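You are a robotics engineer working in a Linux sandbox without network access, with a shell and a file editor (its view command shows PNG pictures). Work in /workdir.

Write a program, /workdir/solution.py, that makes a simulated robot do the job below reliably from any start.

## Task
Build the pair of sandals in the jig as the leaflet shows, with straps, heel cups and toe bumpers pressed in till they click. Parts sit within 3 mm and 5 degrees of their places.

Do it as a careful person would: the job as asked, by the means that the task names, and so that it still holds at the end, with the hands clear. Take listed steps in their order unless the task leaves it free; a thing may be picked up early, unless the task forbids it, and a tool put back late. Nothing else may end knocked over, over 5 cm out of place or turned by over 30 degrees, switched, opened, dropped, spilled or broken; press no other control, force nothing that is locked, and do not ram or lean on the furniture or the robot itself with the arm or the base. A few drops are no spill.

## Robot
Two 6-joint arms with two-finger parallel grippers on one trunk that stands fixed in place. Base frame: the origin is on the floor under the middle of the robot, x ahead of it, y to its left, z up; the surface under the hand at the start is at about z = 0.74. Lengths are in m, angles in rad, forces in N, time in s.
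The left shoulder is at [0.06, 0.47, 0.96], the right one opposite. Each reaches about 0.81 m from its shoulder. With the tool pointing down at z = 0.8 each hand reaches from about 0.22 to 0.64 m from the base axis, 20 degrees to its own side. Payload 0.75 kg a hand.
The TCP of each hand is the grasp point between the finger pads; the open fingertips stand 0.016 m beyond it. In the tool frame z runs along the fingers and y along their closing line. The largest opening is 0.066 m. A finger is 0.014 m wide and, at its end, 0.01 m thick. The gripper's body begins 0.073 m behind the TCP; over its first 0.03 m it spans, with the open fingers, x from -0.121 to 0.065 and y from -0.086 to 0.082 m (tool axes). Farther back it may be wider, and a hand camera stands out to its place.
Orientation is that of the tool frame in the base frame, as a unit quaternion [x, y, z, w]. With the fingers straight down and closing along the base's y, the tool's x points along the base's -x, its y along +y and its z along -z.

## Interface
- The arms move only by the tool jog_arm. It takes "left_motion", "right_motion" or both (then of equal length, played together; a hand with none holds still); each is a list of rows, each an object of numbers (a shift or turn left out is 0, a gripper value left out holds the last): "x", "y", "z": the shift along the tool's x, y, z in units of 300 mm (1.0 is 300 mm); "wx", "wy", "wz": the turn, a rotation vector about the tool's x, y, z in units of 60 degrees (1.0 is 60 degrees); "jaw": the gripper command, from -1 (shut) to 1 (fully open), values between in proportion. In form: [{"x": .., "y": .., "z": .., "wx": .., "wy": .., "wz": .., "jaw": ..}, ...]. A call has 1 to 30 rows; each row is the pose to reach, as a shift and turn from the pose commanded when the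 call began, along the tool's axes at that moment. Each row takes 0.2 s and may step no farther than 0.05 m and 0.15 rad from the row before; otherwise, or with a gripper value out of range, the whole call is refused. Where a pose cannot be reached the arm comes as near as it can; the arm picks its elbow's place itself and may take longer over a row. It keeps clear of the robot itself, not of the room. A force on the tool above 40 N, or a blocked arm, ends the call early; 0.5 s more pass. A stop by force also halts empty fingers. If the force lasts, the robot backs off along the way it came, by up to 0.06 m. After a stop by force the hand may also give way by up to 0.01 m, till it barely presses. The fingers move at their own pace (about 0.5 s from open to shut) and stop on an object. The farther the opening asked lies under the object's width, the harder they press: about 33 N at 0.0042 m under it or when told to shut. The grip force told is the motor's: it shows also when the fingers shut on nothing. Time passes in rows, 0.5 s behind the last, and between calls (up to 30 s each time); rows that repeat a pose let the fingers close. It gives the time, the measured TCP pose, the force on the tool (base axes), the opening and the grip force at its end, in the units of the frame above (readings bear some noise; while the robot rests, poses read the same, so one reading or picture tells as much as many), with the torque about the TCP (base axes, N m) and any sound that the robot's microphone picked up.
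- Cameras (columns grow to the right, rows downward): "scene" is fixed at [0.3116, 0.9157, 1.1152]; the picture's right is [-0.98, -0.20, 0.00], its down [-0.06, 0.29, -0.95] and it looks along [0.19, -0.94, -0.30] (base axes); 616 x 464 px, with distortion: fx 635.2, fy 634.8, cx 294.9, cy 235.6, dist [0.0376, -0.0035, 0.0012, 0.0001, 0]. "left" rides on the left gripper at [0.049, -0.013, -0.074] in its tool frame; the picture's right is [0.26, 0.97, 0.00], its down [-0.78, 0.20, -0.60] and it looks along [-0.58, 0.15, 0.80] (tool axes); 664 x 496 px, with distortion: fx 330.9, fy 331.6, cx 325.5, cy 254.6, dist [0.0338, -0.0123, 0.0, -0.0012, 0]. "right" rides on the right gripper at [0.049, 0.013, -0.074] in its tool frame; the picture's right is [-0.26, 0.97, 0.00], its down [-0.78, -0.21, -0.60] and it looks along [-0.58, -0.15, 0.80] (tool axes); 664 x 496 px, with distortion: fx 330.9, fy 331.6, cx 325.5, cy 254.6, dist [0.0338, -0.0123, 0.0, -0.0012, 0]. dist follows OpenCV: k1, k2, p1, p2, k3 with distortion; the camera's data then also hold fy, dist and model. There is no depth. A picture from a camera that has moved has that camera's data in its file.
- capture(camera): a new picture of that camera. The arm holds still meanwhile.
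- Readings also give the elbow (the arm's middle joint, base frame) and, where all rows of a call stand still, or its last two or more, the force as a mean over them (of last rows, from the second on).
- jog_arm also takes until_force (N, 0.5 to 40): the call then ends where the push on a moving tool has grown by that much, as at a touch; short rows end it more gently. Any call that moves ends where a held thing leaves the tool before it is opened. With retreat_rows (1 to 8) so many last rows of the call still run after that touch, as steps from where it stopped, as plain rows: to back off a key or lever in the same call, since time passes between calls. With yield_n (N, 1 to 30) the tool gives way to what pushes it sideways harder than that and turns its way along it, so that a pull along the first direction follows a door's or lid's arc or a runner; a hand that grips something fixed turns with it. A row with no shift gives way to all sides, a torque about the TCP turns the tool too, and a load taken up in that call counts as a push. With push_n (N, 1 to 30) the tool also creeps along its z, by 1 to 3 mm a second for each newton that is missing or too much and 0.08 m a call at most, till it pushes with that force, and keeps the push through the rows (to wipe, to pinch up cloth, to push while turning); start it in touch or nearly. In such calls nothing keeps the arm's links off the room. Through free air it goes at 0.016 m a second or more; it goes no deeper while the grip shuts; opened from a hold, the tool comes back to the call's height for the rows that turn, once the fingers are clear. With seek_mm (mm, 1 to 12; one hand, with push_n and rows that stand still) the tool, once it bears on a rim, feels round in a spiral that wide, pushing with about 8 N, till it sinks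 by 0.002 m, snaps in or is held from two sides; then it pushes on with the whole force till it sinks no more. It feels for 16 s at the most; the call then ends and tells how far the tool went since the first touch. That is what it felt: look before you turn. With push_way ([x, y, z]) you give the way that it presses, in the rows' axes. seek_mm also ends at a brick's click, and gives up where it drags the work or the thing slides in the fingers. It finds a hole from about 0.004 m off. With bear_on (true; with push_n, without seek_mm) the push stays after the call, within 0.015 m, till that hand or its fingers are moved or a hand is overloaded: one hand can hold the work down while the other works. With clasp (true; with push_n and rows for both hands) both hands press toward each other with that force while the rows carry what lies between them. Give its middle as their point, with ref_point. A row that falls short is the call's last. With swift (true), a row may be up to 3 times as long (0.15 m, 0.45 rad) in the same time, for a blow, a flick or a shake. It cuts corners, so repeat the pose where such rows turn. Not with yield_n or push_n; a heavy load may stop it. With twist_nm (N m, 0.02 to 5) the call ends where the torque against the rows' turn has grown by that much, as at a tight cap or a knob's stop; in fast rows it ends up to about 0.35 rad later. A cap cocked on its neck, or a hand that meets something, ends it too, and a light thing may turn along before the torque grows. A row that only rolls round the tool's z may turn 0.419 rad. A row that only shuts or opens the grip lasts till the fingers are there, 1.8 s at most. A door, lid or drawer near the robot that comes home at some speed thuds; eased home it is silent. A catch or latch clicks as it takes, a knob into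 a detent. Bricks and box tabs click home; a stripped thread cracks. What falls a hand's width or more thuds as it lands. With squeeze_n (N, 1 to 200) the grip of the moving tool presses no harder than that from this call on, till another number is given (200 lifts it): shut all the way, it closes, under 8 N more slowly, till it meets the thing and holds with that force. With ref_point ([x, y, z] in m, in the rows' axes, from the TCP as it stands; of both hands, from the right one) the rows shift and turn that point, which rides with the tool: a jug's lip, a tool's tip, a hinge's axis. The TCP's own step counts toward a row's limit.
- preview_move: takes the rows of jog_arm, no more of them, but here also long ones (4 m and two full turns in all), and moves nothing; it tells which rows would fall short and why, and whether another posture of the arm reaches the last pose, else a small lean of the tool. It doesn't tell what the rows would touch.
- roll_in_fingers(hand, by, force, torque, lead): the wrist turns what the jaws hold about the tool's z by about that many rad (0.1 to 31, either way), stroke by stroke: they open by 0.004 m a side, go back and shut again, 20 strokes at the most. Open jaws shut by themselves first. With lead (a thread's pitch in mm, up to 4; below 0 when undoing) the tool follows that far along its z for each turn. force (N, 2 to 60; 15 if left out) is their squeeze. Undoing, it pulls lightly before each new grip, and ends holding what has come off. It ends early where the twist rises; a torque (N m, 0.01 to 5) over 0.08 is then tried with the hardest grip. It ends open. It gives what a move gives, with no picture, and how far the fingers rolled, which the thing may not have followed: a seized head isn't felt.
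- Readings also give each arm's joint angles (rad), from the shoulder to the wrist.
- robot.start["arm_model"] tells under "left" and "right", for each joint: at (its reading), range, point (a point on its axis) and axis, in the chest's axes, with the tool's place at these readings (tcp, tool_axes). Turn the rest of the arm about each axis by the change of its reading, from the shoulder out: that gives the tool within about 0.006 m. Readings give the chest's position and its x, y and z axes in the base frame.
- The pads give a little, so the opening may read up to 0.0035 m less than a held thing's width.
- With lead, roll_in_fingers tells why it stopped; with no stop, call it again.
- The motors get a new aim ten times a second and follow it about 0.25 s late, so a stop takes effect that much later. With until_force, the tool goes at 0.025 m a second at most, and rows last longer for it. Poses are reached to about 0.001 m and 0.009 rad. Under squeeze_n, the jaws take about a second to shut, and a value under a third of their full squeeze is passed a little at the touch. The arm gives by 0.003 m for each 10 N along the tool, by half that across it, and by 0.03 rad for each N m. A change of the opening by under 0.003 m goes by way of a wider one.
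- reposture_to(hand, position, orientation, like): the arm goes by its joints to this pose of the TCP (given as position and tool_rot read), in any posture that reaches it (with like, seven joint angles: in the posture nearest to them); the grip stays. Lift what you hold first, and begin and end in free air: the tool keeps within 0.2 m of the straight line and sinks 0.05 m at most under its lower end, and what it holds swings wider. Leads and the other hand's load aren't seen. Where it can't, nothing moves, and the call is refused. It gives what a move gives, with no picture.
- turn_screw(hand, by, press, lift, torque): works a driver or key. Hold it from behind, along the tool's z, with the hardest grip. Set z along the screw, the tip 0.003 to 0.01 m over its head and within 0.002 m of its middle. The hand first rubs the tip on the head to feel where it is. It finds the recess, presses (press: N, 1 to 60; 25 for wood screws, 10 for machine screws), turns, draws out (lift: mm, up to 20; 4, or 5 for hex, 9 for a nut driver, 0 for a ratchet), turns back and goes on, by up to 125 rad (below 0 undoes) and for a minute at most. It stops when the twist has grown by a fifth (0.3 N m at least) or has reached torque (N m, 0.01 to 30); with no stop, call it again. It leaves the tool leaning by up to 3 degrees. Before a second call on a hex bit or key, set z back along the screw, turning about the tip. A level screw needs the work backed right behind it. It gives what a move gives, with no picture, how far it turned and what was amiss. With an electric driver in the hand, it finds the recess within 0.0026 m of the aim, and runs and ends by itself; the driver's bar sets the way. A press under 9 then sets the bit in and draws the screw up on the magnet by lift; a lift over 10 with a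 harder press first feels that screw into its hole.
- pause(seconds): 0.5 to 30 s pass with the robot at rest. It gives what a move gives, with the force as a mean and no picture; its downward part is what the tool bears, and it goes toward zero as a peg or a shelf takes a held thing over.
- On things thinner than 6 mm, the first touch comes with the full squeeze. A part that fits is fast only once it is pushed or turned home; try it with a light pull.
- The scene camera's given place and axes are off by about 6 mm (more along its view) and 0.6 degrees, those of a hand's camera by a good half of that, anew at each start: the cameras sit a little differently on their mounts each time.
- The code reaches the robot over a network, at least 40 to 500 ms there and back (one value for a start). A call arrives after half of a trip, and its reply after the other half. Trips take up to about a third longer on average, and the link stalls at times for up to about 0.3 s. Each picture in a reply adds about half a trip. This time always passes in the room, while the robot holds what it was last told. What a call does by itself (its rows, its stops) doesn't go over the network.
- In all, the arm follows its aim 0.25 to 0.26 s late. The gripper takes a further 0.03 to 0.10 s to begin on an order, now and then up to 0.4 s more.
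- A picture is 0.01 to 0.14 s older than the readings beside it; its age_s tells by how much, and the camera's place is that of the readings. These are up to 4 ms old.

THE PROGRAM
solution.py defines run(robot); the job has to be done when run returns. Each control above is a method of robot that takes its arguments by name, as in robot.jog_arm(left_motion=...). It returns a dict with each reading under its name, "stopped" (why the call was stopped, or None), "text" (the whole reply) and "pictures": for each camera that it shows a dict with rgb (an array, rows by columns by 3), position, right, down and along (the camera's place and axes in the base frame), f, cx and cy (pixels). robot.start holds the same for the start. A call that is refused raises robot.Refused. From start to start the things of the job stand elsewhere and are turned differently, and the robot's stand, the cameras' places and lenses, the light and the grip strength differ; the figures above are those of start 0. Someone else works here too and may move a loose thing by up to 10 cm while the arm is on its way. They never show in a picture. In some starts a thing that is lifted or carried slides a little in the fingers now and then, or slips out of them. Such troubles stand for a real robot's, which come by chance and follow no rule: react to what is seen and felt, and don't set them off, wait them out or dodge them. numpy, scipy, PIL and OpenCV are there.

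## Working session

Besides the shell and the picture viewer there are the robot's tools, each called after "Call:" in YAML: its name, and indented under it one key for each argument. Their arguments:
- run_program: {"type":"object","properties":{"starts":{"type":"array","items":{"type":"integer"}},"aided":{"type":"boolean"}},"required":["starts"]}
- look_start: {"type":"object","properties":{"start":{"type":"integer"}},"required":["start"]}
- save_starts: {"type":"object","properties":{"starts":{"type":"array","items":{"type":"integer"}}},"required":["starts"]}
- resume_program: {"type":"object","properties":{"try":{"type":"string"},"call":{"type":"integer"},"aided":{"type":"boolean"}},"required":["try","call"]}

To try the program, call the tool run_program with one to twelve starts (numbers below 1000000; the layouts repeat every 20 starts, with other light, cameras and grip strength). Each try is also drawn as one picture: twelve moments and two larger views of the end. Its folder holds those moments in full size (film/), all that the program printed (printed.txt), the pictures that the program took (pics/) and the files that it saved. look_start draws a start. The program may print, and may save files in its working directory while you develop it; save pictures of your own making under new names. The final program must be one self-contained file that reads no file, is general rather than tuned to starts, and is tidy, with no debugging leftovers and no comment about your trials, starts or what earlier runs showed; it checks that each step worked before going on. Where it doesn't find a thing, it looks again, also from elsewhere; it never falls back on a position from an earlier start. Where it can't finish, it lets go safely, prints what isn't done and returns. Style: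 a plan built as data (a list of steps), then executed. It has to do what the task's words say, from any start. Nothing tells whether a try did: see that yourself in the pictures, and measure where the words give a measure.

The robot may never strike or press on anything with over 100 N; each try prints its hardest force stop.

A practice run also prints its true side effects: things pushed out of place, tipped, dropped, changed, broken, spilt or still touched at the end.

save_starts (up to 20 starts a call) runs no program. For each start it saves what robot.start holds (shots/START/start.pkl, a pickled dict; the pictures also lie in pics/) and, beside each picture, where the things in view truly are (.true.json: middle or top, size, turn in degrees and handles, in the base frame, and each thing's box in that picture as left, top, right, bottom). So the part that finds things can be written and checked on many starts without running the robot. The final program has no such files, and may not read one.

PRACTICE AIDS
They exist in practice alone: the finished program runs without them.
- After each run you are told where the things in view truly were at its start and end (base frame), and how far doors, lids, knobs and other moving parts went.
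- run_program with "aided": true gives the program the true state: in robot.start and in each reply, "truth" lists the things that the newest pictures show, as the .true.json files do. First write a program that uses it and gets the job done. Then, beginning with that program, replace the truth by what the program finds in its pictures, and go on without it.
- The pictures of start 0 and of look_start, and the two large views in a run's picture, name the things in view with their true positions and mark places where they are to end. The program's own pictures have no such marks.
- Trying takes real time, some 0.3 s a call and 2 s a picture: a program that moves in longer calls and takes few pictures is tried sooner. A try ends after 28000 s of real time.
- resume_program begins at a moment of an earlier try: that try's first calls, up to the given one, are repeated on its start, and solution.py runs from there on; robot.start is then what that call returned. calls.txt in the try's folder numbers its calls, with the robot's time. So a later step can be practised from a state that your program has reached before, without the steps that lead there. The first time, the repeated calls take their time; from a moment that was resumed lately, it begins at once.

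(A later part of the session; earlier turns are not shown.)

```bash
cd /workdir; wc -l src/*.py; cat src/g_plan.py
```

```text
   88 src/a_head.py
  137 src/b_shapes.py
  138 src/c_models.py
  181 src/d_picture.py
  278 src/e_arm.py
  320 src/f_world.py
  200 src/g_plan.py
  475 src/h_job.py
 1817 total
# ---------------------------------------------------------------- choosing a grasp

Hold = namedtuple("Hold", "contact width heading cost roll", defaults=[0])
Site = namedtuple("Site", "base pose entry cost")
Move = namedtuple("Move", "hand hold symmetry tool site")
FINGER_PLAY, PINCH = 0.018, 8
DIRECT_LIMIT, DETOUR_COST, PINCH_COST, COST_LIMIT = 250, 120, 150, 900
LEANS = [(tilt, shallow) for tilt in range(-170, 190, 3) for shallow in (0, 3)]
PAD = np.array([3.0, 0, 12]) * MM
GRIPPER_BLOCKS = [((-0.03, 0.035), 0.088, (-0.073, -0.103)), ((0.04, 0.065), 0.028, (-0.073, -0.095)),
                  ((-0.121, -0.05), 0.04, (-0.085, -0.13))]
HOLDS = {"outsole": [Hold((-26, 0, 7.5), 54, 0, 0)],
         "footbed": [Hold((-26, 0, 7.5), 54, 0, 0)],
         "shank": [Hold((0, 0, 12), 10, 0, 0), Hold((0, 0, 12), 48, 90, 25), Hold((0, 0, 12), 48, -90, 25)],
         "heel cushion": [Hold((0, 0, 14), 22, 0, 0)],
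         "ball cushion": [Hold((0, 0, 14), 22, 0, 0), Hold((0, 0, 14), 32, 90, 25), Hold((0, 0, 14), 32, -90, 25)],
         "heel cup": [Hold((7.5, 0, 22), 46, skew, 3 * abs(skew)) for skew in (0, 6, -6)] + [Hold((7.5, 0, 22), 46, 180, 10)]
         + [Hold((5.5, side * 18.6, 32.5), PINCH, side * heading, 60) for side in (1, -1) for heading in (45, 50)],
         "toe bumper": [Hold((-5.5, 0, 10), 44, skew, 3 * abs(skew)) for skew in (0, 6, -6, 12, -12)]
         + [Hold((-5.5, 0, 10), 44, 180, 10)],
         "instep strap": [Hold((0, 0, 14), 48, 0, 0)],
         "middle strap": [Hold((0, 0, 10), 60, 0, 0)],
         "toe strap": [Hold((0, 0, 9), 60, 0, 0)]}


def pinches(kind):
    """Holds on the thin wall of a pegged part, for where the usual ones find no room or are out of reach."""
    holds = []
    if kind in ARCHES:
        line = curve(both_halves(ARCHES[kind], 0))
        for (y, z), (dy, dz) in zip(line[30:151:30], np.gradient(line, axis=0)[30:151:30]):
            holds += [Hold((0, y, z), PINCH, 0, PINCH_COST, np.arctan2(-dy, dz) / DEG + flip) for flip in (0, 180)]
    elif kind in WALLS:
        line, height = curve(both_halves(WALLS[kind][0], 1)), WALLS[kind][2]
        for (x, y), (dx, dy) in zip(line[20::65], np.gradient(line, axis=0)[20::65]):
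            holds += [Hold((x, y, z), PINCH, np.arctan2(dy, dx) / DEG + flip, PINCH_COST)
                      for flip in (0, 180) for z in [height - 3] + [height / 2] * int(abs(y) > 14)]
    return holds


def symmetries(part):
    """The turns that leave a part looking the same."""
    step = 15 if part.kind == "heel cushion" else 180 if part.kind in INSERTS or part.kind in ARCHES else 360
    flips = [np.eye(4)] + [pose(UP * part.box[1, 2], rx(np.pi))] * (part.kind in INSERTS)
    return np.array([flip @ pose(axes=rz(turn * DEG)) for flip in flips for turn in range(0, 360, step)])


def opening_for(hold):
    return min(OPEN, hold.width * MM + FINGER_PLAY)


def hand_points(opening):
    """Points on the fingers and on the front of the gripper's body, in the tool frame."""
    grid = np.meshgrid(np.linspace(0, 0.065, 17), np.linspace(0, 1, 6), np.linspace(0, 1, 4), (1, -1))
    back, across, out, side = (values.ravel() for values in grid)
    fingers = np.c_[-0.003 - 0.36 * back + across * (0.012 + 0.55 * back),
                    side * (opening / 2 + out * (0.005 + 0.42 * back)), 0.016 - back]
    blocks = [np.stack(np.meshgrid(np.linspace(*xs, 6), np.arange(-y, y + MM, 0.008), zs), -1).reshape(-1, 3)
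              for xs, y, zs in GRIPPER_BLOCKS]
    return np.vstack([fingers, *blocks])


class Relief:
    """A map of how high the known things stand over the bench."""
    CORNER, SIZE = np.array([0.15, -0.75]), (1400, 750)

    def __init__(self, world, but=()):
        patches = []
        for body in world.known():
            if body not in but and not isinstance(body.parent, Hand):
                for rims in body.rims:
                    rims = apply(world.place(body), rims)
                    cells = np.int32(np.rint((rims[..., :2] - self.CORNER) / MM))
                    level = abs(cells[0] - cells[1]).max() < 3
                    patches.append((rims[..., 2].max(), cells[1] if level else cv2.convexHull(np.vstack(cells))))
        leaflet = np.zeros(self.SIZE[1])
        if world.rack.pose is not None:
            foot = max([world.rack.pose[0, 3] + 0.055] + [apply(world.place(body), body.points)[:, 0].max() for body in but])
            leaflet = 1.4 * np.maximum(self.CORNER[0] + np.arange(self.SIZE[1]) * MM - foot, 0)
        self.maps = {0: np.tile(np.float32(TABLE + leaflet), (self.SIZE[0], 1))}
        for top, outline in sorted(patches, key=lambda patch: patch[0]):
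            cv2.fillPoly(self.maps[0], [outline], top)

    def read(self, heights, points):
        cells = np.clip(np.rint((points[..., :2] - self.CORNER) / MM).astype(int), 0, np.array(self.SIZE[::-1]) - 1)
        return heights[cells[..., 1], cells[..., 0]]

    def under(self, points, margin=0):
        """The greatest height within a margin (mm) of each point; with a margin below 0, the least."""
        if margin not in self.maps:
            self.maps[margin] = (cv2.dilate if margin > 0 else cv2.erode)(self.maps[0], np.ones((2 * abs(margin) + 1,) * 2))
        return self.read(self.maps[margin], points)

    def ground(self, points):
        """The heights of the broad surfaces, on which a thing may lie."""
        return self.read(cv2.morphologyEx(self.maps[0], cv2.MORPH_OPEN, np.ones((25, 25))), points)

    def room(self, points, margin=0):
        """The least height of a set of points, or of each of many sets, over the things."""
        return np.min(points[..., 2] - self.under(points, margin), -1)

    def crowding(self, points):
        """A cost that grows as the points come near to things."""
        nearness = sum(cost * (self.room(points, margin) < 0) for margin, cost in ((0, 300), (2, 30), (4, 5)))
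        return nearness + COST_LIMIT * (self.room(points, -3) < -0.003)


def tool_costs(hand, relief, tools, opening, reserve):
    """How awkward each of many tool poses is: leaning, turned, at the edge of the arm's range or near to things."""
    tilt, roll = np.arctan2(-tools[:, 2, 0], -tools[:, 2, 2]) / DEG, np.arcsin(np.clip(tools[:, 2, 1], -1, 1)) / DEG
    heading = np.arctan2(-tools[:, 0, 1], tools[:, 1, 1])
    costs = 0.5 * abs(tilt - 10) + 15 * (tilt < 5) + 1.5 * abs(roll) + 12 * (1 - np.cos(heading + 0.3 * hand.side))
    costs[(abs(tilt) > 68) | (abs(roll) > 40)] = np.inf
    fair = np.flatnonzero(np.isfinite(costs))
    if len(fair):
        costs[fair] += 3000 * hand.strain(tools[fair], reserve) + 400 * hand.strain(tools[fair], 0.035)
    costs[costs > COST_LIMIT / 2] = np.inf
    fair, points = np.flatnonzero(np.isfinite(costs)), hand_points(opening)
    for first in range(0, len(fair), 100):
        chosen = fair[first:first + 100]
        costs[chosen] += relief.crowding(points @ tools[chosen, :3, :3].transpose(0, 2, 1) + tools[chosen, None, :3, 3])
    return costs


def rest_sites(world, relief, part):
    """Where a part may be put down on its way: in its slot of the rack, or any way round on a free spot of the bench."""
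    faces = [(face, 40) for face in TOPPLED.get(part.kind, [])]
    if part.kind not in ARCHES:
        faces.append((UPRIGHT, 100 if part.kind in WALLS else 0))
    sites = [Site(world.rack, rack_place(part.kind, part.side), PEG, 0)] if part.kind in SOCKETS else []
    spots = sorted(itertools.product(np.arange(0.3, 0.57, 0.02), np.arange(0, 0.45, 0.02)),
                   key=lambda spot: np.hypot(spot[0] - 0.44, spot[1] - 0.24))
    margin = 15 if part.radius > 0.05 else 40
    for side, (face, cost), turn in itertools.product((1, -1), faces, range(0, 360, 30)):
        places = (part.resting([x, world.midline + side * y, TABLE], rz(turn * DEG) @ face) for x, y in spots)
        free = (place for place in places if relief.room(apply(place, part.points[::4]), margin) > -0.002)
        sites += [Site(None, place, 0, cost) for place in itertools.islice(free, 1)]
    return sites


def grasps(part, hold):
    """The tool's poses in the part's frame for each lean of a hold, and their costs where the part is in the way."""
    frame = pose(np.array(hold.contact) * MM, rz(hold.heading * DEG) @ rx(hold.roll * DEG))
    tools = np.array([frame @ pose(axes=attitude(0, tilt * DEG)) @ pose(-PAD - UP * shallow * MM) for tilt, shallow in LEANS])
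    costs = np.array([hold.cost + 15.0 * shallow for _, shallow in LEANS])
    if hold.width == PINCH:
        for opening, cost in ((opening_for(hold), 60), (hold.width * MM, 6)):
            points = hand_points(opening)
            costs += [cost * part.holds(apply(tool, points[points[:, 2] > -0.035])).sum() for tool in tools]
    return tools, costs


def best_move(world, relief, part, holds, sites, setbacks):
    """The first move of the easiest way to the first of the sites, with stops at the others. Gives its cost too."""
    turns, tools = symmetries(part), {hold: grasps(part, hold) for hold in holds}
    ways = list(itertools.product(world.hands.values(), holds))
    own = np.hstack([tools[hold][1] + 25 * (hand.side != part.side) + 30 * setbacks[part, hand, hold] for hand, hold in ways])

    def costs_at(place, reserve):
        """For each turn of the part and each grasp, what it costs to have the hand there."""
        return np.hstack([tool_costs(hand, relief, (place @ turns[:, None] @ tools[hold][0]).reshape(-1, 4, 4),
                                     opening_for(hold), reserve).reshape(len(turns), -1) for hand, hold in ways])

    def costs_of(site):
        return costs_at(shifted(world.place(site.base) @ site.pose, UP * 0.002), 0.06 if site.entry == PEG else 0.03)

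    start, ends = costs_at(world.place(part), 0.012), np.array([costs_of(site).min(0) for site in sites])
    onward = np.r_[0, np.full(len(sites) - 1, np.inf)]
    for _ in range(2):
        onward = np.min(ends + own + np.min(ends + onward[:, None], 0), 1) + [DETOUR_COST + site.cost for site in sites]
        onward[0] = 0
    totals = start.min(0) + own + ends + onward[:, None]
    site, grasp = np.unravel_index(np.argmin(totals), totals.shape)
    if max(start[:, grasp].min(), ends[site, grasp], totals[site, grasp] / 2) > COST_LIMIT:
        return np.inf, None
    hand, hold = ways[grasp // len(LEANS)]
    before, after = turns[np.argmin(start[:, grasp])], turns[np.argmin(costs_of(sites[site])[:, grasp])]
    world.note("plan", str(part), hand.name, np.round(np.r_[hold.contact, hold.width, hold.heading, hold.roll]), LEANS[grasp % len(LEANS)], "cost", round(totals[site, grasp]), "start", round(start[:, grasp].min()), "end", round(ends[site, grasp]), "site", site, len(sites))
    return totals[site, grasp], Move(hand, hold, before @ inverse(after), after @ tools[hold][0][grasp % len(LEANS)], sites[site])


def plan_move(world, part, goal, setbacks):
    """Plans to take a part straight to a goal or, where that is hard, by regrasping it on the way."""
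    relief = Relief(world, [part])
    cost, move = best_move(world, relief, part, HOLDS[part.kind], [goal], setbacks)
    if cost > DIRECT_LIMIT:
        sites = [goal] + rest_sites(world, relief, part)
        cost, move = best_move(world, relief, part, HOLDS[part.kind] + pinches(part.kind), sites, setbacks)
    if move is None:
        raise Trouble(f"no hand can take the {part} where it lies")
    return move


def aim(hand, spot, point, heading, tilt, reserve):
    """The tool pose that has a point of the tool on a spot, as near to a heading and a tilt (degrees) as the arm allows."""
    options = np.array(list(itertools.product(range(-90, 91, 5), range(-10, 62, 2))))
    tools = np.array([pose(spot, attitude(*option * DEG)) for option in options]) @ pose(-point)
    return tools[np.argmin(3000 * hand.strain(tools, reserve) + abs(options - [heading, tilt]) @ [0.6, 0.5])]
```

```bash
cd /workdir; cat src/h_job.py
```

```text
# ---------------------------------------------------------------- the job

Step = namedtuple("Step", "action arguments")
PLAN = [Step("calibrate", [1]), Step("calibrate", [-1]), Step("find_jig", []),
        Step("survey", [1]), Step("survey", [-1]),
        Step("fit", ["outsole", 1]), Step("fit", ["outsole", -1]),
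        Step("fit", ["shank", -1]), Step("fit", ["shank", 1]),
        Step("fit", ["heel cushion", 1]), Step("fit", ["ball cushion", 1]),
        Step("fit", ["heel cushion", -1]), Step("fit", ["ball cushion", -1]),
        Step("check", [INSERTS, 1]), Step("check", [INSERTS, -1]),
        Step("fit", ["footbed", -1]), Step("fit", ["footbed", 1]),
        Step("fit", ["heel cup", -1]), Step("fit", ["heel cup", 1]),
        Step("fit", ["toe bumper", -1]), Step("fit", ["toe bumper", 1]),
        Step("fit", ["toe strap", 1]), Step("fit", ["middle strap", 1]), Step("fit", ["instep strap", 1]),
        Step("fit", ["toe strap", -1]), Step("fit", ["middle strap", -1]), Step("fit", ["instep strap", -1]),
        Step("check", [SOCKETS, -1]), Step("check", [SOCKETS, 1])]
ATTEMPTS = 6

# How deep (mm) a part sinks into its place, and how high its worst corner may stand for it to count as in there.
ENTRY = {"outsole": 7, "footbed": 13, **dict.fromkeys(INSERTS, 7), **dict.fromkeys(SOCKETS, PEG)}
PROUD = {"outsole": 2, "footbed": 2, **dict.fromkeys(INSERTS, 4), **dict.fromkeys(SOCKETS, PEG - 5)}
ASIDES = ((0, 0), (0, 0), (-0.9, 0), (0, 0.9), (0, -0.9), (0.9, 0))
LOOKOUTS = ((0.33, 0.17), (0.36, 0.36), (0.42, 0.36), (0.30, 0.30), (0.42, 0.22))
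TIP = np.array([7.0, 0, 16]) * MM
CLEAR_OF_RACK = np.array([-0.045, 0, 0.025])


class Builder:
    def __init__(self, robot):
        self.world = World(robot)
        self.hands, self.parts, self.link = self.world.hands, self.world.parts, self.world.link
        self.part, self.setbacks = None, Counter()

    # ------------------------------------------------------------ moving about

    def travel(self, hand, target):
        """Goes up, over everything on the way, and down to the target or as near above it as is safe."""
        relief, points = Relief(self.world), hand_points(hand.opening)
        if hand.load is not None:
            points = np.vstack([points, apply(hand.load.pose, hand.load.points[::3])])
        way, roundabout = hand.way_to(target)
        rooms = [min(relief.room(apply(at, points), 15), apply(at, points)[:, 2].min() - TABLE - 0.018) for at in way]
        height = max(at[2, 3] - room for at, room in zip(way, rooms)) + 0.012
        rise = [way[0]] * int(way[0][2, 3] < height - 0.004)
        for stop in rise + way[8:17:8] * int(roundabout) + [target]:
            hand.move(shifted(stop, UP * max(0, height - stop[2, 3])))

    def park(self, hand):
        hand.opening = OPEN
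        self.travel(hand, pose([0.38, self.world.midline + hand.side * 0.3, 0.92], attitude(0, 10 * DEG)))

    def make_way_for(self, hand):
        other = self.hands[-hand.side]
        if other.side * (other.tool[1, 3] - self.world.midline) < 0.25 or other.tool[2, 3] < 0.88:
            self.park(other)

    def peer(self, spot, distance, heading=0, tilt=10):
        """Brings the nearer hand's camera before a spot, and returns that hand."""
        hand = self.hands[1 if spot[1] > self.world.midline else -1]
        self.make_way_for(hand)
        hand.opening = OPEN
        self.travel(hand, aim(hand, spot, UP * distance, heading, tilt, 0.02))
        return hand

    # ------------------------------------------------------------ looking round

    def lookouts(self, hand):
        """Takes the hand to one place after another from which it overlooks its half of the bench."""
        for x, y in LOOKOUTS:
            target = pose([x, self.world.midline + hand.side * y, 1.0], attitude(0, 0))
            if hand.looked_from is None:
                with suppress(Trouble):
                    hand.start_from(target)
            if norm(difference(hand.command, target)) > 0.001:
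                hand.move(target)
            yield

    def calibrate(self, side):
        hand = self.hands[side]
        if not any(calibrate_mount(hand, self.world.snap(hand)) for _ in self.lookouts(hand)):
            raise Trouble(f"the {hand.name} camera does not show the fingers")

    def find_jig(self):
        """Finds the jig, and behind it the rack with its parts."""
        world = self.world
        for hand in self.hands.values():
            for _ in self.lookouts(hand):
                picture = world.snap(hand)
                if world.search(picture, hand, world.jig, (0.24, 0.66, -0.4, 0.3)):
                    world.put(world.rack, None, world.jig.pose @ pose([0.18, 0, 0]), spread([15, 15, 0.05], [0.02, 0.02, 2]))
                    for kind, side in itertools.product(SOCKETS, (1, -1)):
                        world.put(self.parts[kind, side], world.rack, rack_place(kind, side), SEATED)
                    if world.track(picture, hand, world.rack):
                        return
                world.lose(world.rack)
                for part in self.parts.values():
                    world.put(part, None, None, NOTHING)
        raise Trouble("the jig and the rack are not to be seen")

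    def survey(self, side):
        """Finds the loose parts of one sandal. Any that stay unseen are sought when their turn comes."""
        world, hand = self.world, self.hands[side]
        loose = [self.parts[kind, side] for kind in COLOURS if kind not in SOCKETS]
        area = (0.26, 0.62, *sorted(self.world.midline + side * np.array([0.11, 0.57])))
        for number, _ in enumerate(self.lookouts(hand)):
            picture = world.look(hand, distance=0.6)
            missing = [part for part in loose if part.pose is None and not world.search(picture, hand, part, area)]
            if number and not missing:
                break
        world.note("survey", hand.name, number, [(p.kind, round(p.quality, 2)) for p in loose if p.pose is not None])

    def locate(self, part):
        """Seeks a part that has strayed: round its last place first, then all over the bench."""
        world, seat_site = self.world, self.seat_site(part)
        hints = [self.place_of(seat_site)] + ([] if part.last_place is None else [part.last_place])
        last = apply(hints[-1], part.middle)[:2]
        if part.kind in SOCKETS:
            hints.append(world.place(world.rack) @ rack_place(part.kind, part.side))
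        spots = [last + step for step in ((0, 0), (-0.07, 0.07), (-0.07, -0.07), (0.06, 0))]
        grid = itertools.product((0.33, 0.55), self.world.midline + np.linspace(-0.48, 0.48, 7))
        for x, y in spots + sorted(grid, key=lambda spot: norm(spot - last)):
            hand = self.peer([x, y, TABLE], 0.17)
            picture = world.look(hand, distance=0.35)
            area = (max(x - 0.2, 0.2), min(x + 0.2, 0.74), y - 0.2, y + 0.2)
            if world.search(picture, hand, part, area, hints) and self.examine(part, hints):
                break
            world.put(part, None, None, NOTHING)
        else:
            raise Trouble(f"the {part} is nowhere to be seen")
        part.askew = True
        part.pose = part.pose @ max(symmetries(part), key=lambda turn: (part.pose @ turn)[2, 2])
        if self.is_in(part):
            world.hand_over(part, seat_site.base, SEATED * 4)
        elif part.kind not in SOCKETS and part.pose[2, 2] > np.cos(5 * DEG) and \
                np.ptp(np.r_[apply(part.pose, part.rims[-1][0])[:, 2], TABLE]) < 0.003:
            part.askew = False
            world.level(part, TABLE)
        world.note("located", str(part), part.askew, np.round(world.place(part)[:3, 3], 4), np.round(rotvec(world.place(part)[:3, :3]) / DEG))

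    def examine(self, part, hints):
        """Looks at a part from close by and from several sides, until two views agree. Tells whether they did."""
        world, agreeing, failures = self.world, 0, 0
        for heading, tilt in ((-35, 24), (35, 24), (0, 0), (-60, 10), (60, 10)):
            place = world.place(part)
            x, y, z = apply(place, part.middle)
            hand = self.peer([x, y, z], 0.05 + 0.4 * part.radius, heading, tilt)
            picture = world.look(hand, part, [CROOKED])
            world.note("examine", str(part), round(part.quality, 2), np.round(difference(world.place(part), place) / UNITS, 1))
            if part.quality > 0.6:
                agreeing += 1
            elif world.search(picture, hand, part, (x - 0.07, x + 0.07, y - 0.07, y + 0.07), [world.place(part), *hints]):
                agreeing = 1
            else:
                failures += 1
                world.put(part, None, place, FALLEN)
            if 2 in (agreeing, failures):
                break
        return agreeing == 2

    # ------------------------------------------------------------ where a part is, against where it is to go

    def seat_site(self, part):
        base = self.parts["footbed" if part.kind in SOCKETS else "outsole", part.side]
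        return Site(self.world.jig if part.kind == "outsole" else base, seat(part.kind, part.side), ENTRY[part.kind], 0)

    def place_of(self, site):
        return self.world.place(site.base) @ site.pose

    def offset(self, part, site):
        """The nudge from a site to the part, in the site's axes."""
        offset = inverse(self.place_of(site)) @ self.world.place(part)
        return difference(offset @ max(symmetries(part), key=lambda turn: np.trace((offset @ turn)[:3, :3])), np.eye(4))

    def miss(self, part, site, aside=(0, 0)):
        """How far (mm) a part is off a site at its worst corner: sideways, and upward."""
        delta, (length, width) = self.offset(part, site), abs(part.box[:, :2]).max(0)
        twist = abs(delta[5]) * max(length, width) * (part.kind != "heel cushion")
        self.world.last_miss = np.round(delta / UNITS, 1)  # note
        return norm(delta[:2] / MM - aside) + twist / MM, (delta[2] + abs(delta[3:5]) @ [width, length]) / MM

    def is_in(self, part):
        if part.pose is None or self.seat_site(part).base.pose is None or isinstance(part.parent, Hand):
            return False
        sideways, upward = self.miss(part, self.seat_site(part))
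        return sideways < 4.5 and -7 < upward < PROUD[part.kind]

    # ------------------------------------------------------------ picking

    def sight(self, part, move):
        """Hovers over a part with open fingers. Tells whether it lies where the move takes it to lie."""
        world, hand = self.world, move.hand
        expected = world.place(part)
        tool = expected @ move.tool
        hover = shifted(tool, UP * (apply(expected, part.points)[:, 2].max() + 0.03 - tool[2, 3]))
        self.make_way_for(hand)
        hand.opening = opening_for(move.hold)
        self.travel(hand, hover)
        if norm(difference(hand.tool, hover)[:3]) > 0.008:
            hand.move(hover)
        picture = world.look(hand, part, [CROOKED if part.askew else FOUND if part.parent is None else SEATED * 9])
        moved = difference(world.place(part), expected)
        world.note("seen", round(part.quality, 2), np.round(moved / UNITS, 1))
        if part not in picture.seen:
            world.lose(part)
            return False
        return norm(moved[:3]) < 0.012 and norm(moved[3:]) < 10 * DEG

    def reach(self, hand, target):
        """Lowers the open fingers round a part."""
        if norm(difference(hand.tool, target)[:2]) > 0.003:
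            hand.move(shifted(target, UP * (hand.tool[2, 3] - target[2, 3] - 0.006)))
        heights = []
        for attempt in range(8):
            hand.approach(target)
            heights.append(hand.tool[2, 3] - target[2, 3])
            if attempt > 1 and min(heights[-3:]) > 0.003:
                break
            miss = np.abs(difference(hand.tool, target)[:3] @ target[:3, :3]) / MM
            self.world.note("reach", np.round(difference(hand.tool, target) / UNITS, 1))
            if miss[1] < 3 and norm(miss[::2]) < 1.8 + 0.4 * attempt:
                return
        raise Trouble(f"the {hand.name} hand did not get to the {self.part}")

    def square_up(self, part, move):
        """Shut fingers draw a loose part to their middle, and turn one with flat sides to their pads."""
        tool = move.hand.tool
        held, nominal = inverse(tool) @ part.pose, inverse(move.tool)
        if part.kind in INSERTS:
            closing = held[:3, :3] @ move.tool[:3, 1]
            held = nudged(held, np.r_[0, 0, 0, np.cross(closing, [0, 1, 0])])
        part.pose = tool @ shifted(held, [0, -apply(held @ inverse(nominal), PAD)[1], 0])

    def pick(self, part, move):
        world, hand, width = self.world, move.hand, move.hold.width * MM
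        self.reach(hand, world.place(part) @ move.tool)
        hand.shut(LIGHT if part.kind in SOCKETS else FULL)
        world.note("gap", hand.gap, width)
        if not max(width - 0.006, 0.002) < hand.gap < width + (0.012 if move.hold.width == PINCH else 0.004):
            raise Trouble(f"the fingers did not close on the {part}")
        if part.parent is None:
            self.square_up(part, move)
        world.loosen(part, RELEASED if part.askew else LOOSE * 4 if part.parent is None else SEATED)
        world.look(hand, part, [CROOKED] * part.askew)
        if part.kind in INSERTS and part.parent is None:
            self.square_up(part, move)
        world.hand_over(part, hand, HELD * (25 if part.askew else 4))
        hand.load, hand.load_width, start = part, width, hand.tool
        world.note("held", round(part.quality, 2), np.round(difference(inverse(part.pose), move.tool) / UNITS, 1))
        if part.kind in SOCKETS or part.askew:
            hand.move(shifted(start, UP * (ENTRY[part.kind] + 8) * MM), SLOW)
            world.note("drawn", np.round(difference(hand.tool, start)[:3] / MM, 1), hand.gap)
            if hand.tool[2, 3] - start[2, 3] < ENTRY[part.kind] * MM:
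                hand.move(start, SLOW)
                self.let_go(hand, None)
                raise Trouble(f"the {part} is stuck")
        hand.squeeze = FULL
        if abs(start[0, 3] - world.rack.pose[0, 3]) < 0.02 and part.kind in SOCKETS:
            hand.move(shifted(hand.tool, CLEAR_OF_RACK))

    # ------------------------------------------------------------ putting down

    def tool_for(self, part, site, height, aside=(0, 0)):
        place = self.place_of(site)
        return shifted(place, (place[:3, :2] @ aside + UP * height) * MM) @ inverse(part.pose)

    def line_up(self, hand, site, height, aside):
        """Hovers with the part over a site until the camera shows it true. Tells whether it came near enough."""
        part = hand.load
        for _ in range(4):
            for attempt in range(5):
                hand.approach(self.tool_for(part, site, height, aside))
                if self.miss(part, site, aside)[0] < 0.7 + 0.2 * attempt:
                    break
            self.world.look(hand)
            error = self.miss(part, site, aside)[0]
            self.world.note("hover", attempt, self.world.last_miss, round(part.quality, 2))
            if error < 1.2:
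                break
        return error < 2.5

    def sink(self, hand, site, height, push, aside=(0, 0)):
        """Lowers the part to a height (mm) over a site, with a push (N). Gives the height that it came to."""
        hand.move(self.tool_for(hand.load, site, height, aside), SLOW, push)
        self.world.note("sink", height, push, self.miss(hand.load, site) and self.world.last_miss, self.link.clicks)
        return self.miss(hand.load, site)[1]

    def enter(self, hand, site):
        """Gets the part started in its holes or its pocket, lifting it again wherever it meets a rim."""
        part, started = hand.load, site.entry - 2.7
        for aside in ASIDES:
            if self.line_up(hand, site, site.entry + (5 if part.radius > 0.05 else 4), aside):
                drag = 0
                for push in (1.5, 2, 2):
                    if self.sink(hand, site, site.entry - 4.5, push, np.add(aside, drag)) < started:
                        return
                    drag = np.clip(aside - self.offset(part, site)[:2] / MM, -1.5, 1.5)
                self.world.look(hand)
                if self.miss(part, site)[1] < started:
                    return
                self.world.note("blocked", self.world.last_miss)
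        raise Trouble(f"the {part} does not go into the {site.base}")

    def put(self, hand, site):
        world, part = self.world, hand.load
        clicking = part.kind in SOCKETS and site.base not in (None, world.rack)
        self.travel(hand, self.tool_for(part, site, site.entry + 10))
        if site.base is not None and site.base.side:
            world.loosen(site.base, spread([0.3, 0.3, 0], [0, 0, 0.15]))
        world.look(hand)
        if site.base is not None and site.base.side and site.base.quality < 0.25:
            world.lose(site.base)
            raise Trouble(f"the {site.base} is no longer in its place")
        if site.base is None:
            hand.approach(self.tool_for(part, site, 6))
            self.sink(hand, site, -1, 2)
        else:
            self.enter(hand, site)
            clicks = self.link.clicks
            for push in (5, 9) if clicking else (4, 8):
                if self.sink(hand, site, 0, push) < 1.2 and not clicking or self.link.clicks > clicks:
                    break
        self.let_go(hand, site.base, 3 * clicking)
        picture = world.look(hand, part, [CROOKED])
        world.note("placed", str(part), self.miss(part, site) and world.last_miss, round(part.quality, 2), self.link.clicks)
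        if part not in picture.seen or not self.is_in(part):
            world.lose(part)

    def let_go(self, hand, base, push=0):
        world, part = self.world, hand.load
        top = apply(world.place(part), part.points)[:, 2].max()
        world.hand_over(part, base, RELEASED)
        hand.load, part.askew = None, True
        hand.release(hand.load_width + FINGER_PLAY, max(top + 0.028 - hand.tool[2, 3], 0.02), push)

    # ------------------------------------------------------------ pressing home

    def press(self, part):
        """Presses on a pegged part with the tips of the shut fingers, harder and harder until it clicks."""
        world, hand = self.world, self.hands[part.side]
        spot = np.array([WALLS[part.kind][0][-1][0] * MM if part.kind in WALLS else 0, 0, part.box[1, 2]])
        home = apply(self.place_of(self.seat_site(part)), spot)
        axes = aim(hand, home, TIP, 0, 10, 0.06)[:3, :3]

        def tool(place, height):
            return pose(apply(place, spot) + UP * height, axes) @ pose(-TIP)

        self.make_way_for(hand)
        hand.opening = 0
        self.travel(hand, tool(world.place(part), 0.02))
        world.look(hand)
        for attempt in range(6):
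            hand.approach(tool(world.place(part), 0.007))
            miss = difference(hand.tool, tool(world.place(part), 0))
            world.note("press", str(part), round(part.quality, 2), np.round(miss[:3] / MM, 1))
            if norm(miss[:2]) < (1.3 + 0.2 * attempt) * MM:
                break
        clicks = self.link.clicks
        for push in (5, 10, 16, 22):
            hand.move(tool(self.place_of(self.seat_site(part)), 0), SLOW, push)
            world.note("  pushed", push, np.round(difference(hand.tool, tool(self.place_of(self.seat_site(part)), 0))[:3] / MM, 1), self.link.clicks)
            if self.link.clicks > clicks:
                break
        hand.release(0, 0.025)

    def click_in(self, part):
        """Presses this part, then the others, until as many clicks have been heard as parts are fitted."""
        world = self.world
        fitted = [other for other in self.parts.values() if other.kind in SOCKETS and self.is_in(other)]
        for other in sorted(fitted, key=lambda other: norm(world.place(other)[:3, 3] - world.place(part)[:3, 3])):
            if self.link.clicks < len(fitted):
                self.press(other)
        if self.link.clicks < len(fitted):
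            world.lose(part)
            self.locate(part)
            if not self.is_in(part) or self.miss(part, self.seat_site(part))[1] > 3:
                self.link.clicks = len(fitted) - 1
                return False
        self.link.clicks = len(fitted)
        return True

    # ------------------------------------------------------------ the steps

    def fit(self, kind, side):
        """Brings a part to its place from wherever it is, until it is seen, and where it clicks heard, to be in."""
        world = self.world
        part = self.parts[kind, side]
        site = self.seat_site(part)
        if site.base.pose is None:
            self.fit(site.base.kind, side)
        self.part = part
        for _ in range(8):
            if part.pose is None:
                self.locate(part)
            if self.is_in(part) and (kind not in SOCKETS or self.click_in(part)):
                if kind in SOCKETS:
                    world.put(part, site.base, shifted(site.pose, UP * MM), SEATED)
                else:
                    world.level(part, site.pose[2, 3])
                self.part, part.askew = None, False
                return
            move = plan_move(world, part, site, self.setbacks)
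            part.pose = part.pose @ move.symmetry
            if self.sight(part, move):
                self.setbacks[part, move.hand, move.hold] += 1
                self.pick(part, move)
                self.put(move.hand, move.site)
                self.setbacks[part, move.hand, move.hold] -= 1
        raise Trouble(f"the {part} will not go into its place")

    def check(self, kinds, side):
        """Looks over a layer of one sandal, and fits anew what is not in its place."""
        world = self.world
        hand = self.peer(apply(world.place(self.parts["outsole", side]), [0, 0, 0.02]), 0.09)
        seen = world.look(hand).seen
        for kind in kinds:
            part = self.parts[kind, side]
            if part not in seen and part.pose is not None:
                hand = self.peer(apply(world.place(part), part.middle), 0.06)
                seen |= world.look(hand, part, [RELEASED]).seen
            world.note("check", str(part), part in seen, round(part.quality, 2))
            if part not in seen:
                world.lose(part)
            self.fit(kind, side)

    def set_aside(self, hand):
        """Puts the held part down at the handiest free site or, failing that, straight below."""
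        world, part = self.world, hand.load
        relief = Relief(world)
        sites = rest_sites(world, relief, part)
        with suppress(Trouble):
            if sites:
                tools = np.array([self.tool_for(part, site, 2) for site in sites])
                costs = tool_costs(hand, relief, tools, hand.load_width + FINGER_PLAY, 0.03) + [site.cost for site in sites]
                if costs.min() < COST_LIMIT:
                    self.put(hand, sites[np.argmin(costs)])
        if hand.holding:
            with suppress(Trouble):
                hand.move(shifted(hand.tool, -UP * max(relief.room(apply(world.place(part), part.points)), 0)), SLOW, 1.5)

    def recover(self):
        """Frees the hands after a trouble. The part that was being worked on is then to be sought anew."""
        for hand in self.hands.values():
            if hand.holding:
                self.set_aside(hand)
        if self.part is not None:
            self.world.lose(self.part)
        for hand in self.hands.values():
            hand.load, hand.squeeze = None, FULL
            if hand.tool[2, 3] < 0.88 or 0.002 < hand.gap and hand.opening == 0:
                with suppress(Trouble):
                    hand.release(hand.gap + FINGER_PLAY if hand.gap > 0.002 else 0, 0.04)

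    def do(self, step):
        """Carries out a step, starting it anew after each trouble. Tells whether it worked."""
        for _ in range(ATTEMPTS):
            try:
                getattr(self, step.action)(*step.arguments)
                return True
            except (Trouble, np.linalg.LinAlgError) as trouble:
                print(f"Trouble: {trouble}.")
                self.recover()
        return False


def run(robot):
    builder = Builder(robot)
    finished = all(builder.do(step) for step in PLAN)
    for hand in builder.hands.values():
        with suppress(Trouble):
            builder.park(hand)
    if finished:
        print("Both sandals are built.")
    else:
        missing = [str(part) for part in builder.parts.values() if not builder.is_in(part)]
        print("Not done:", ", ".join(missing) or "the last check of the sandals")
```

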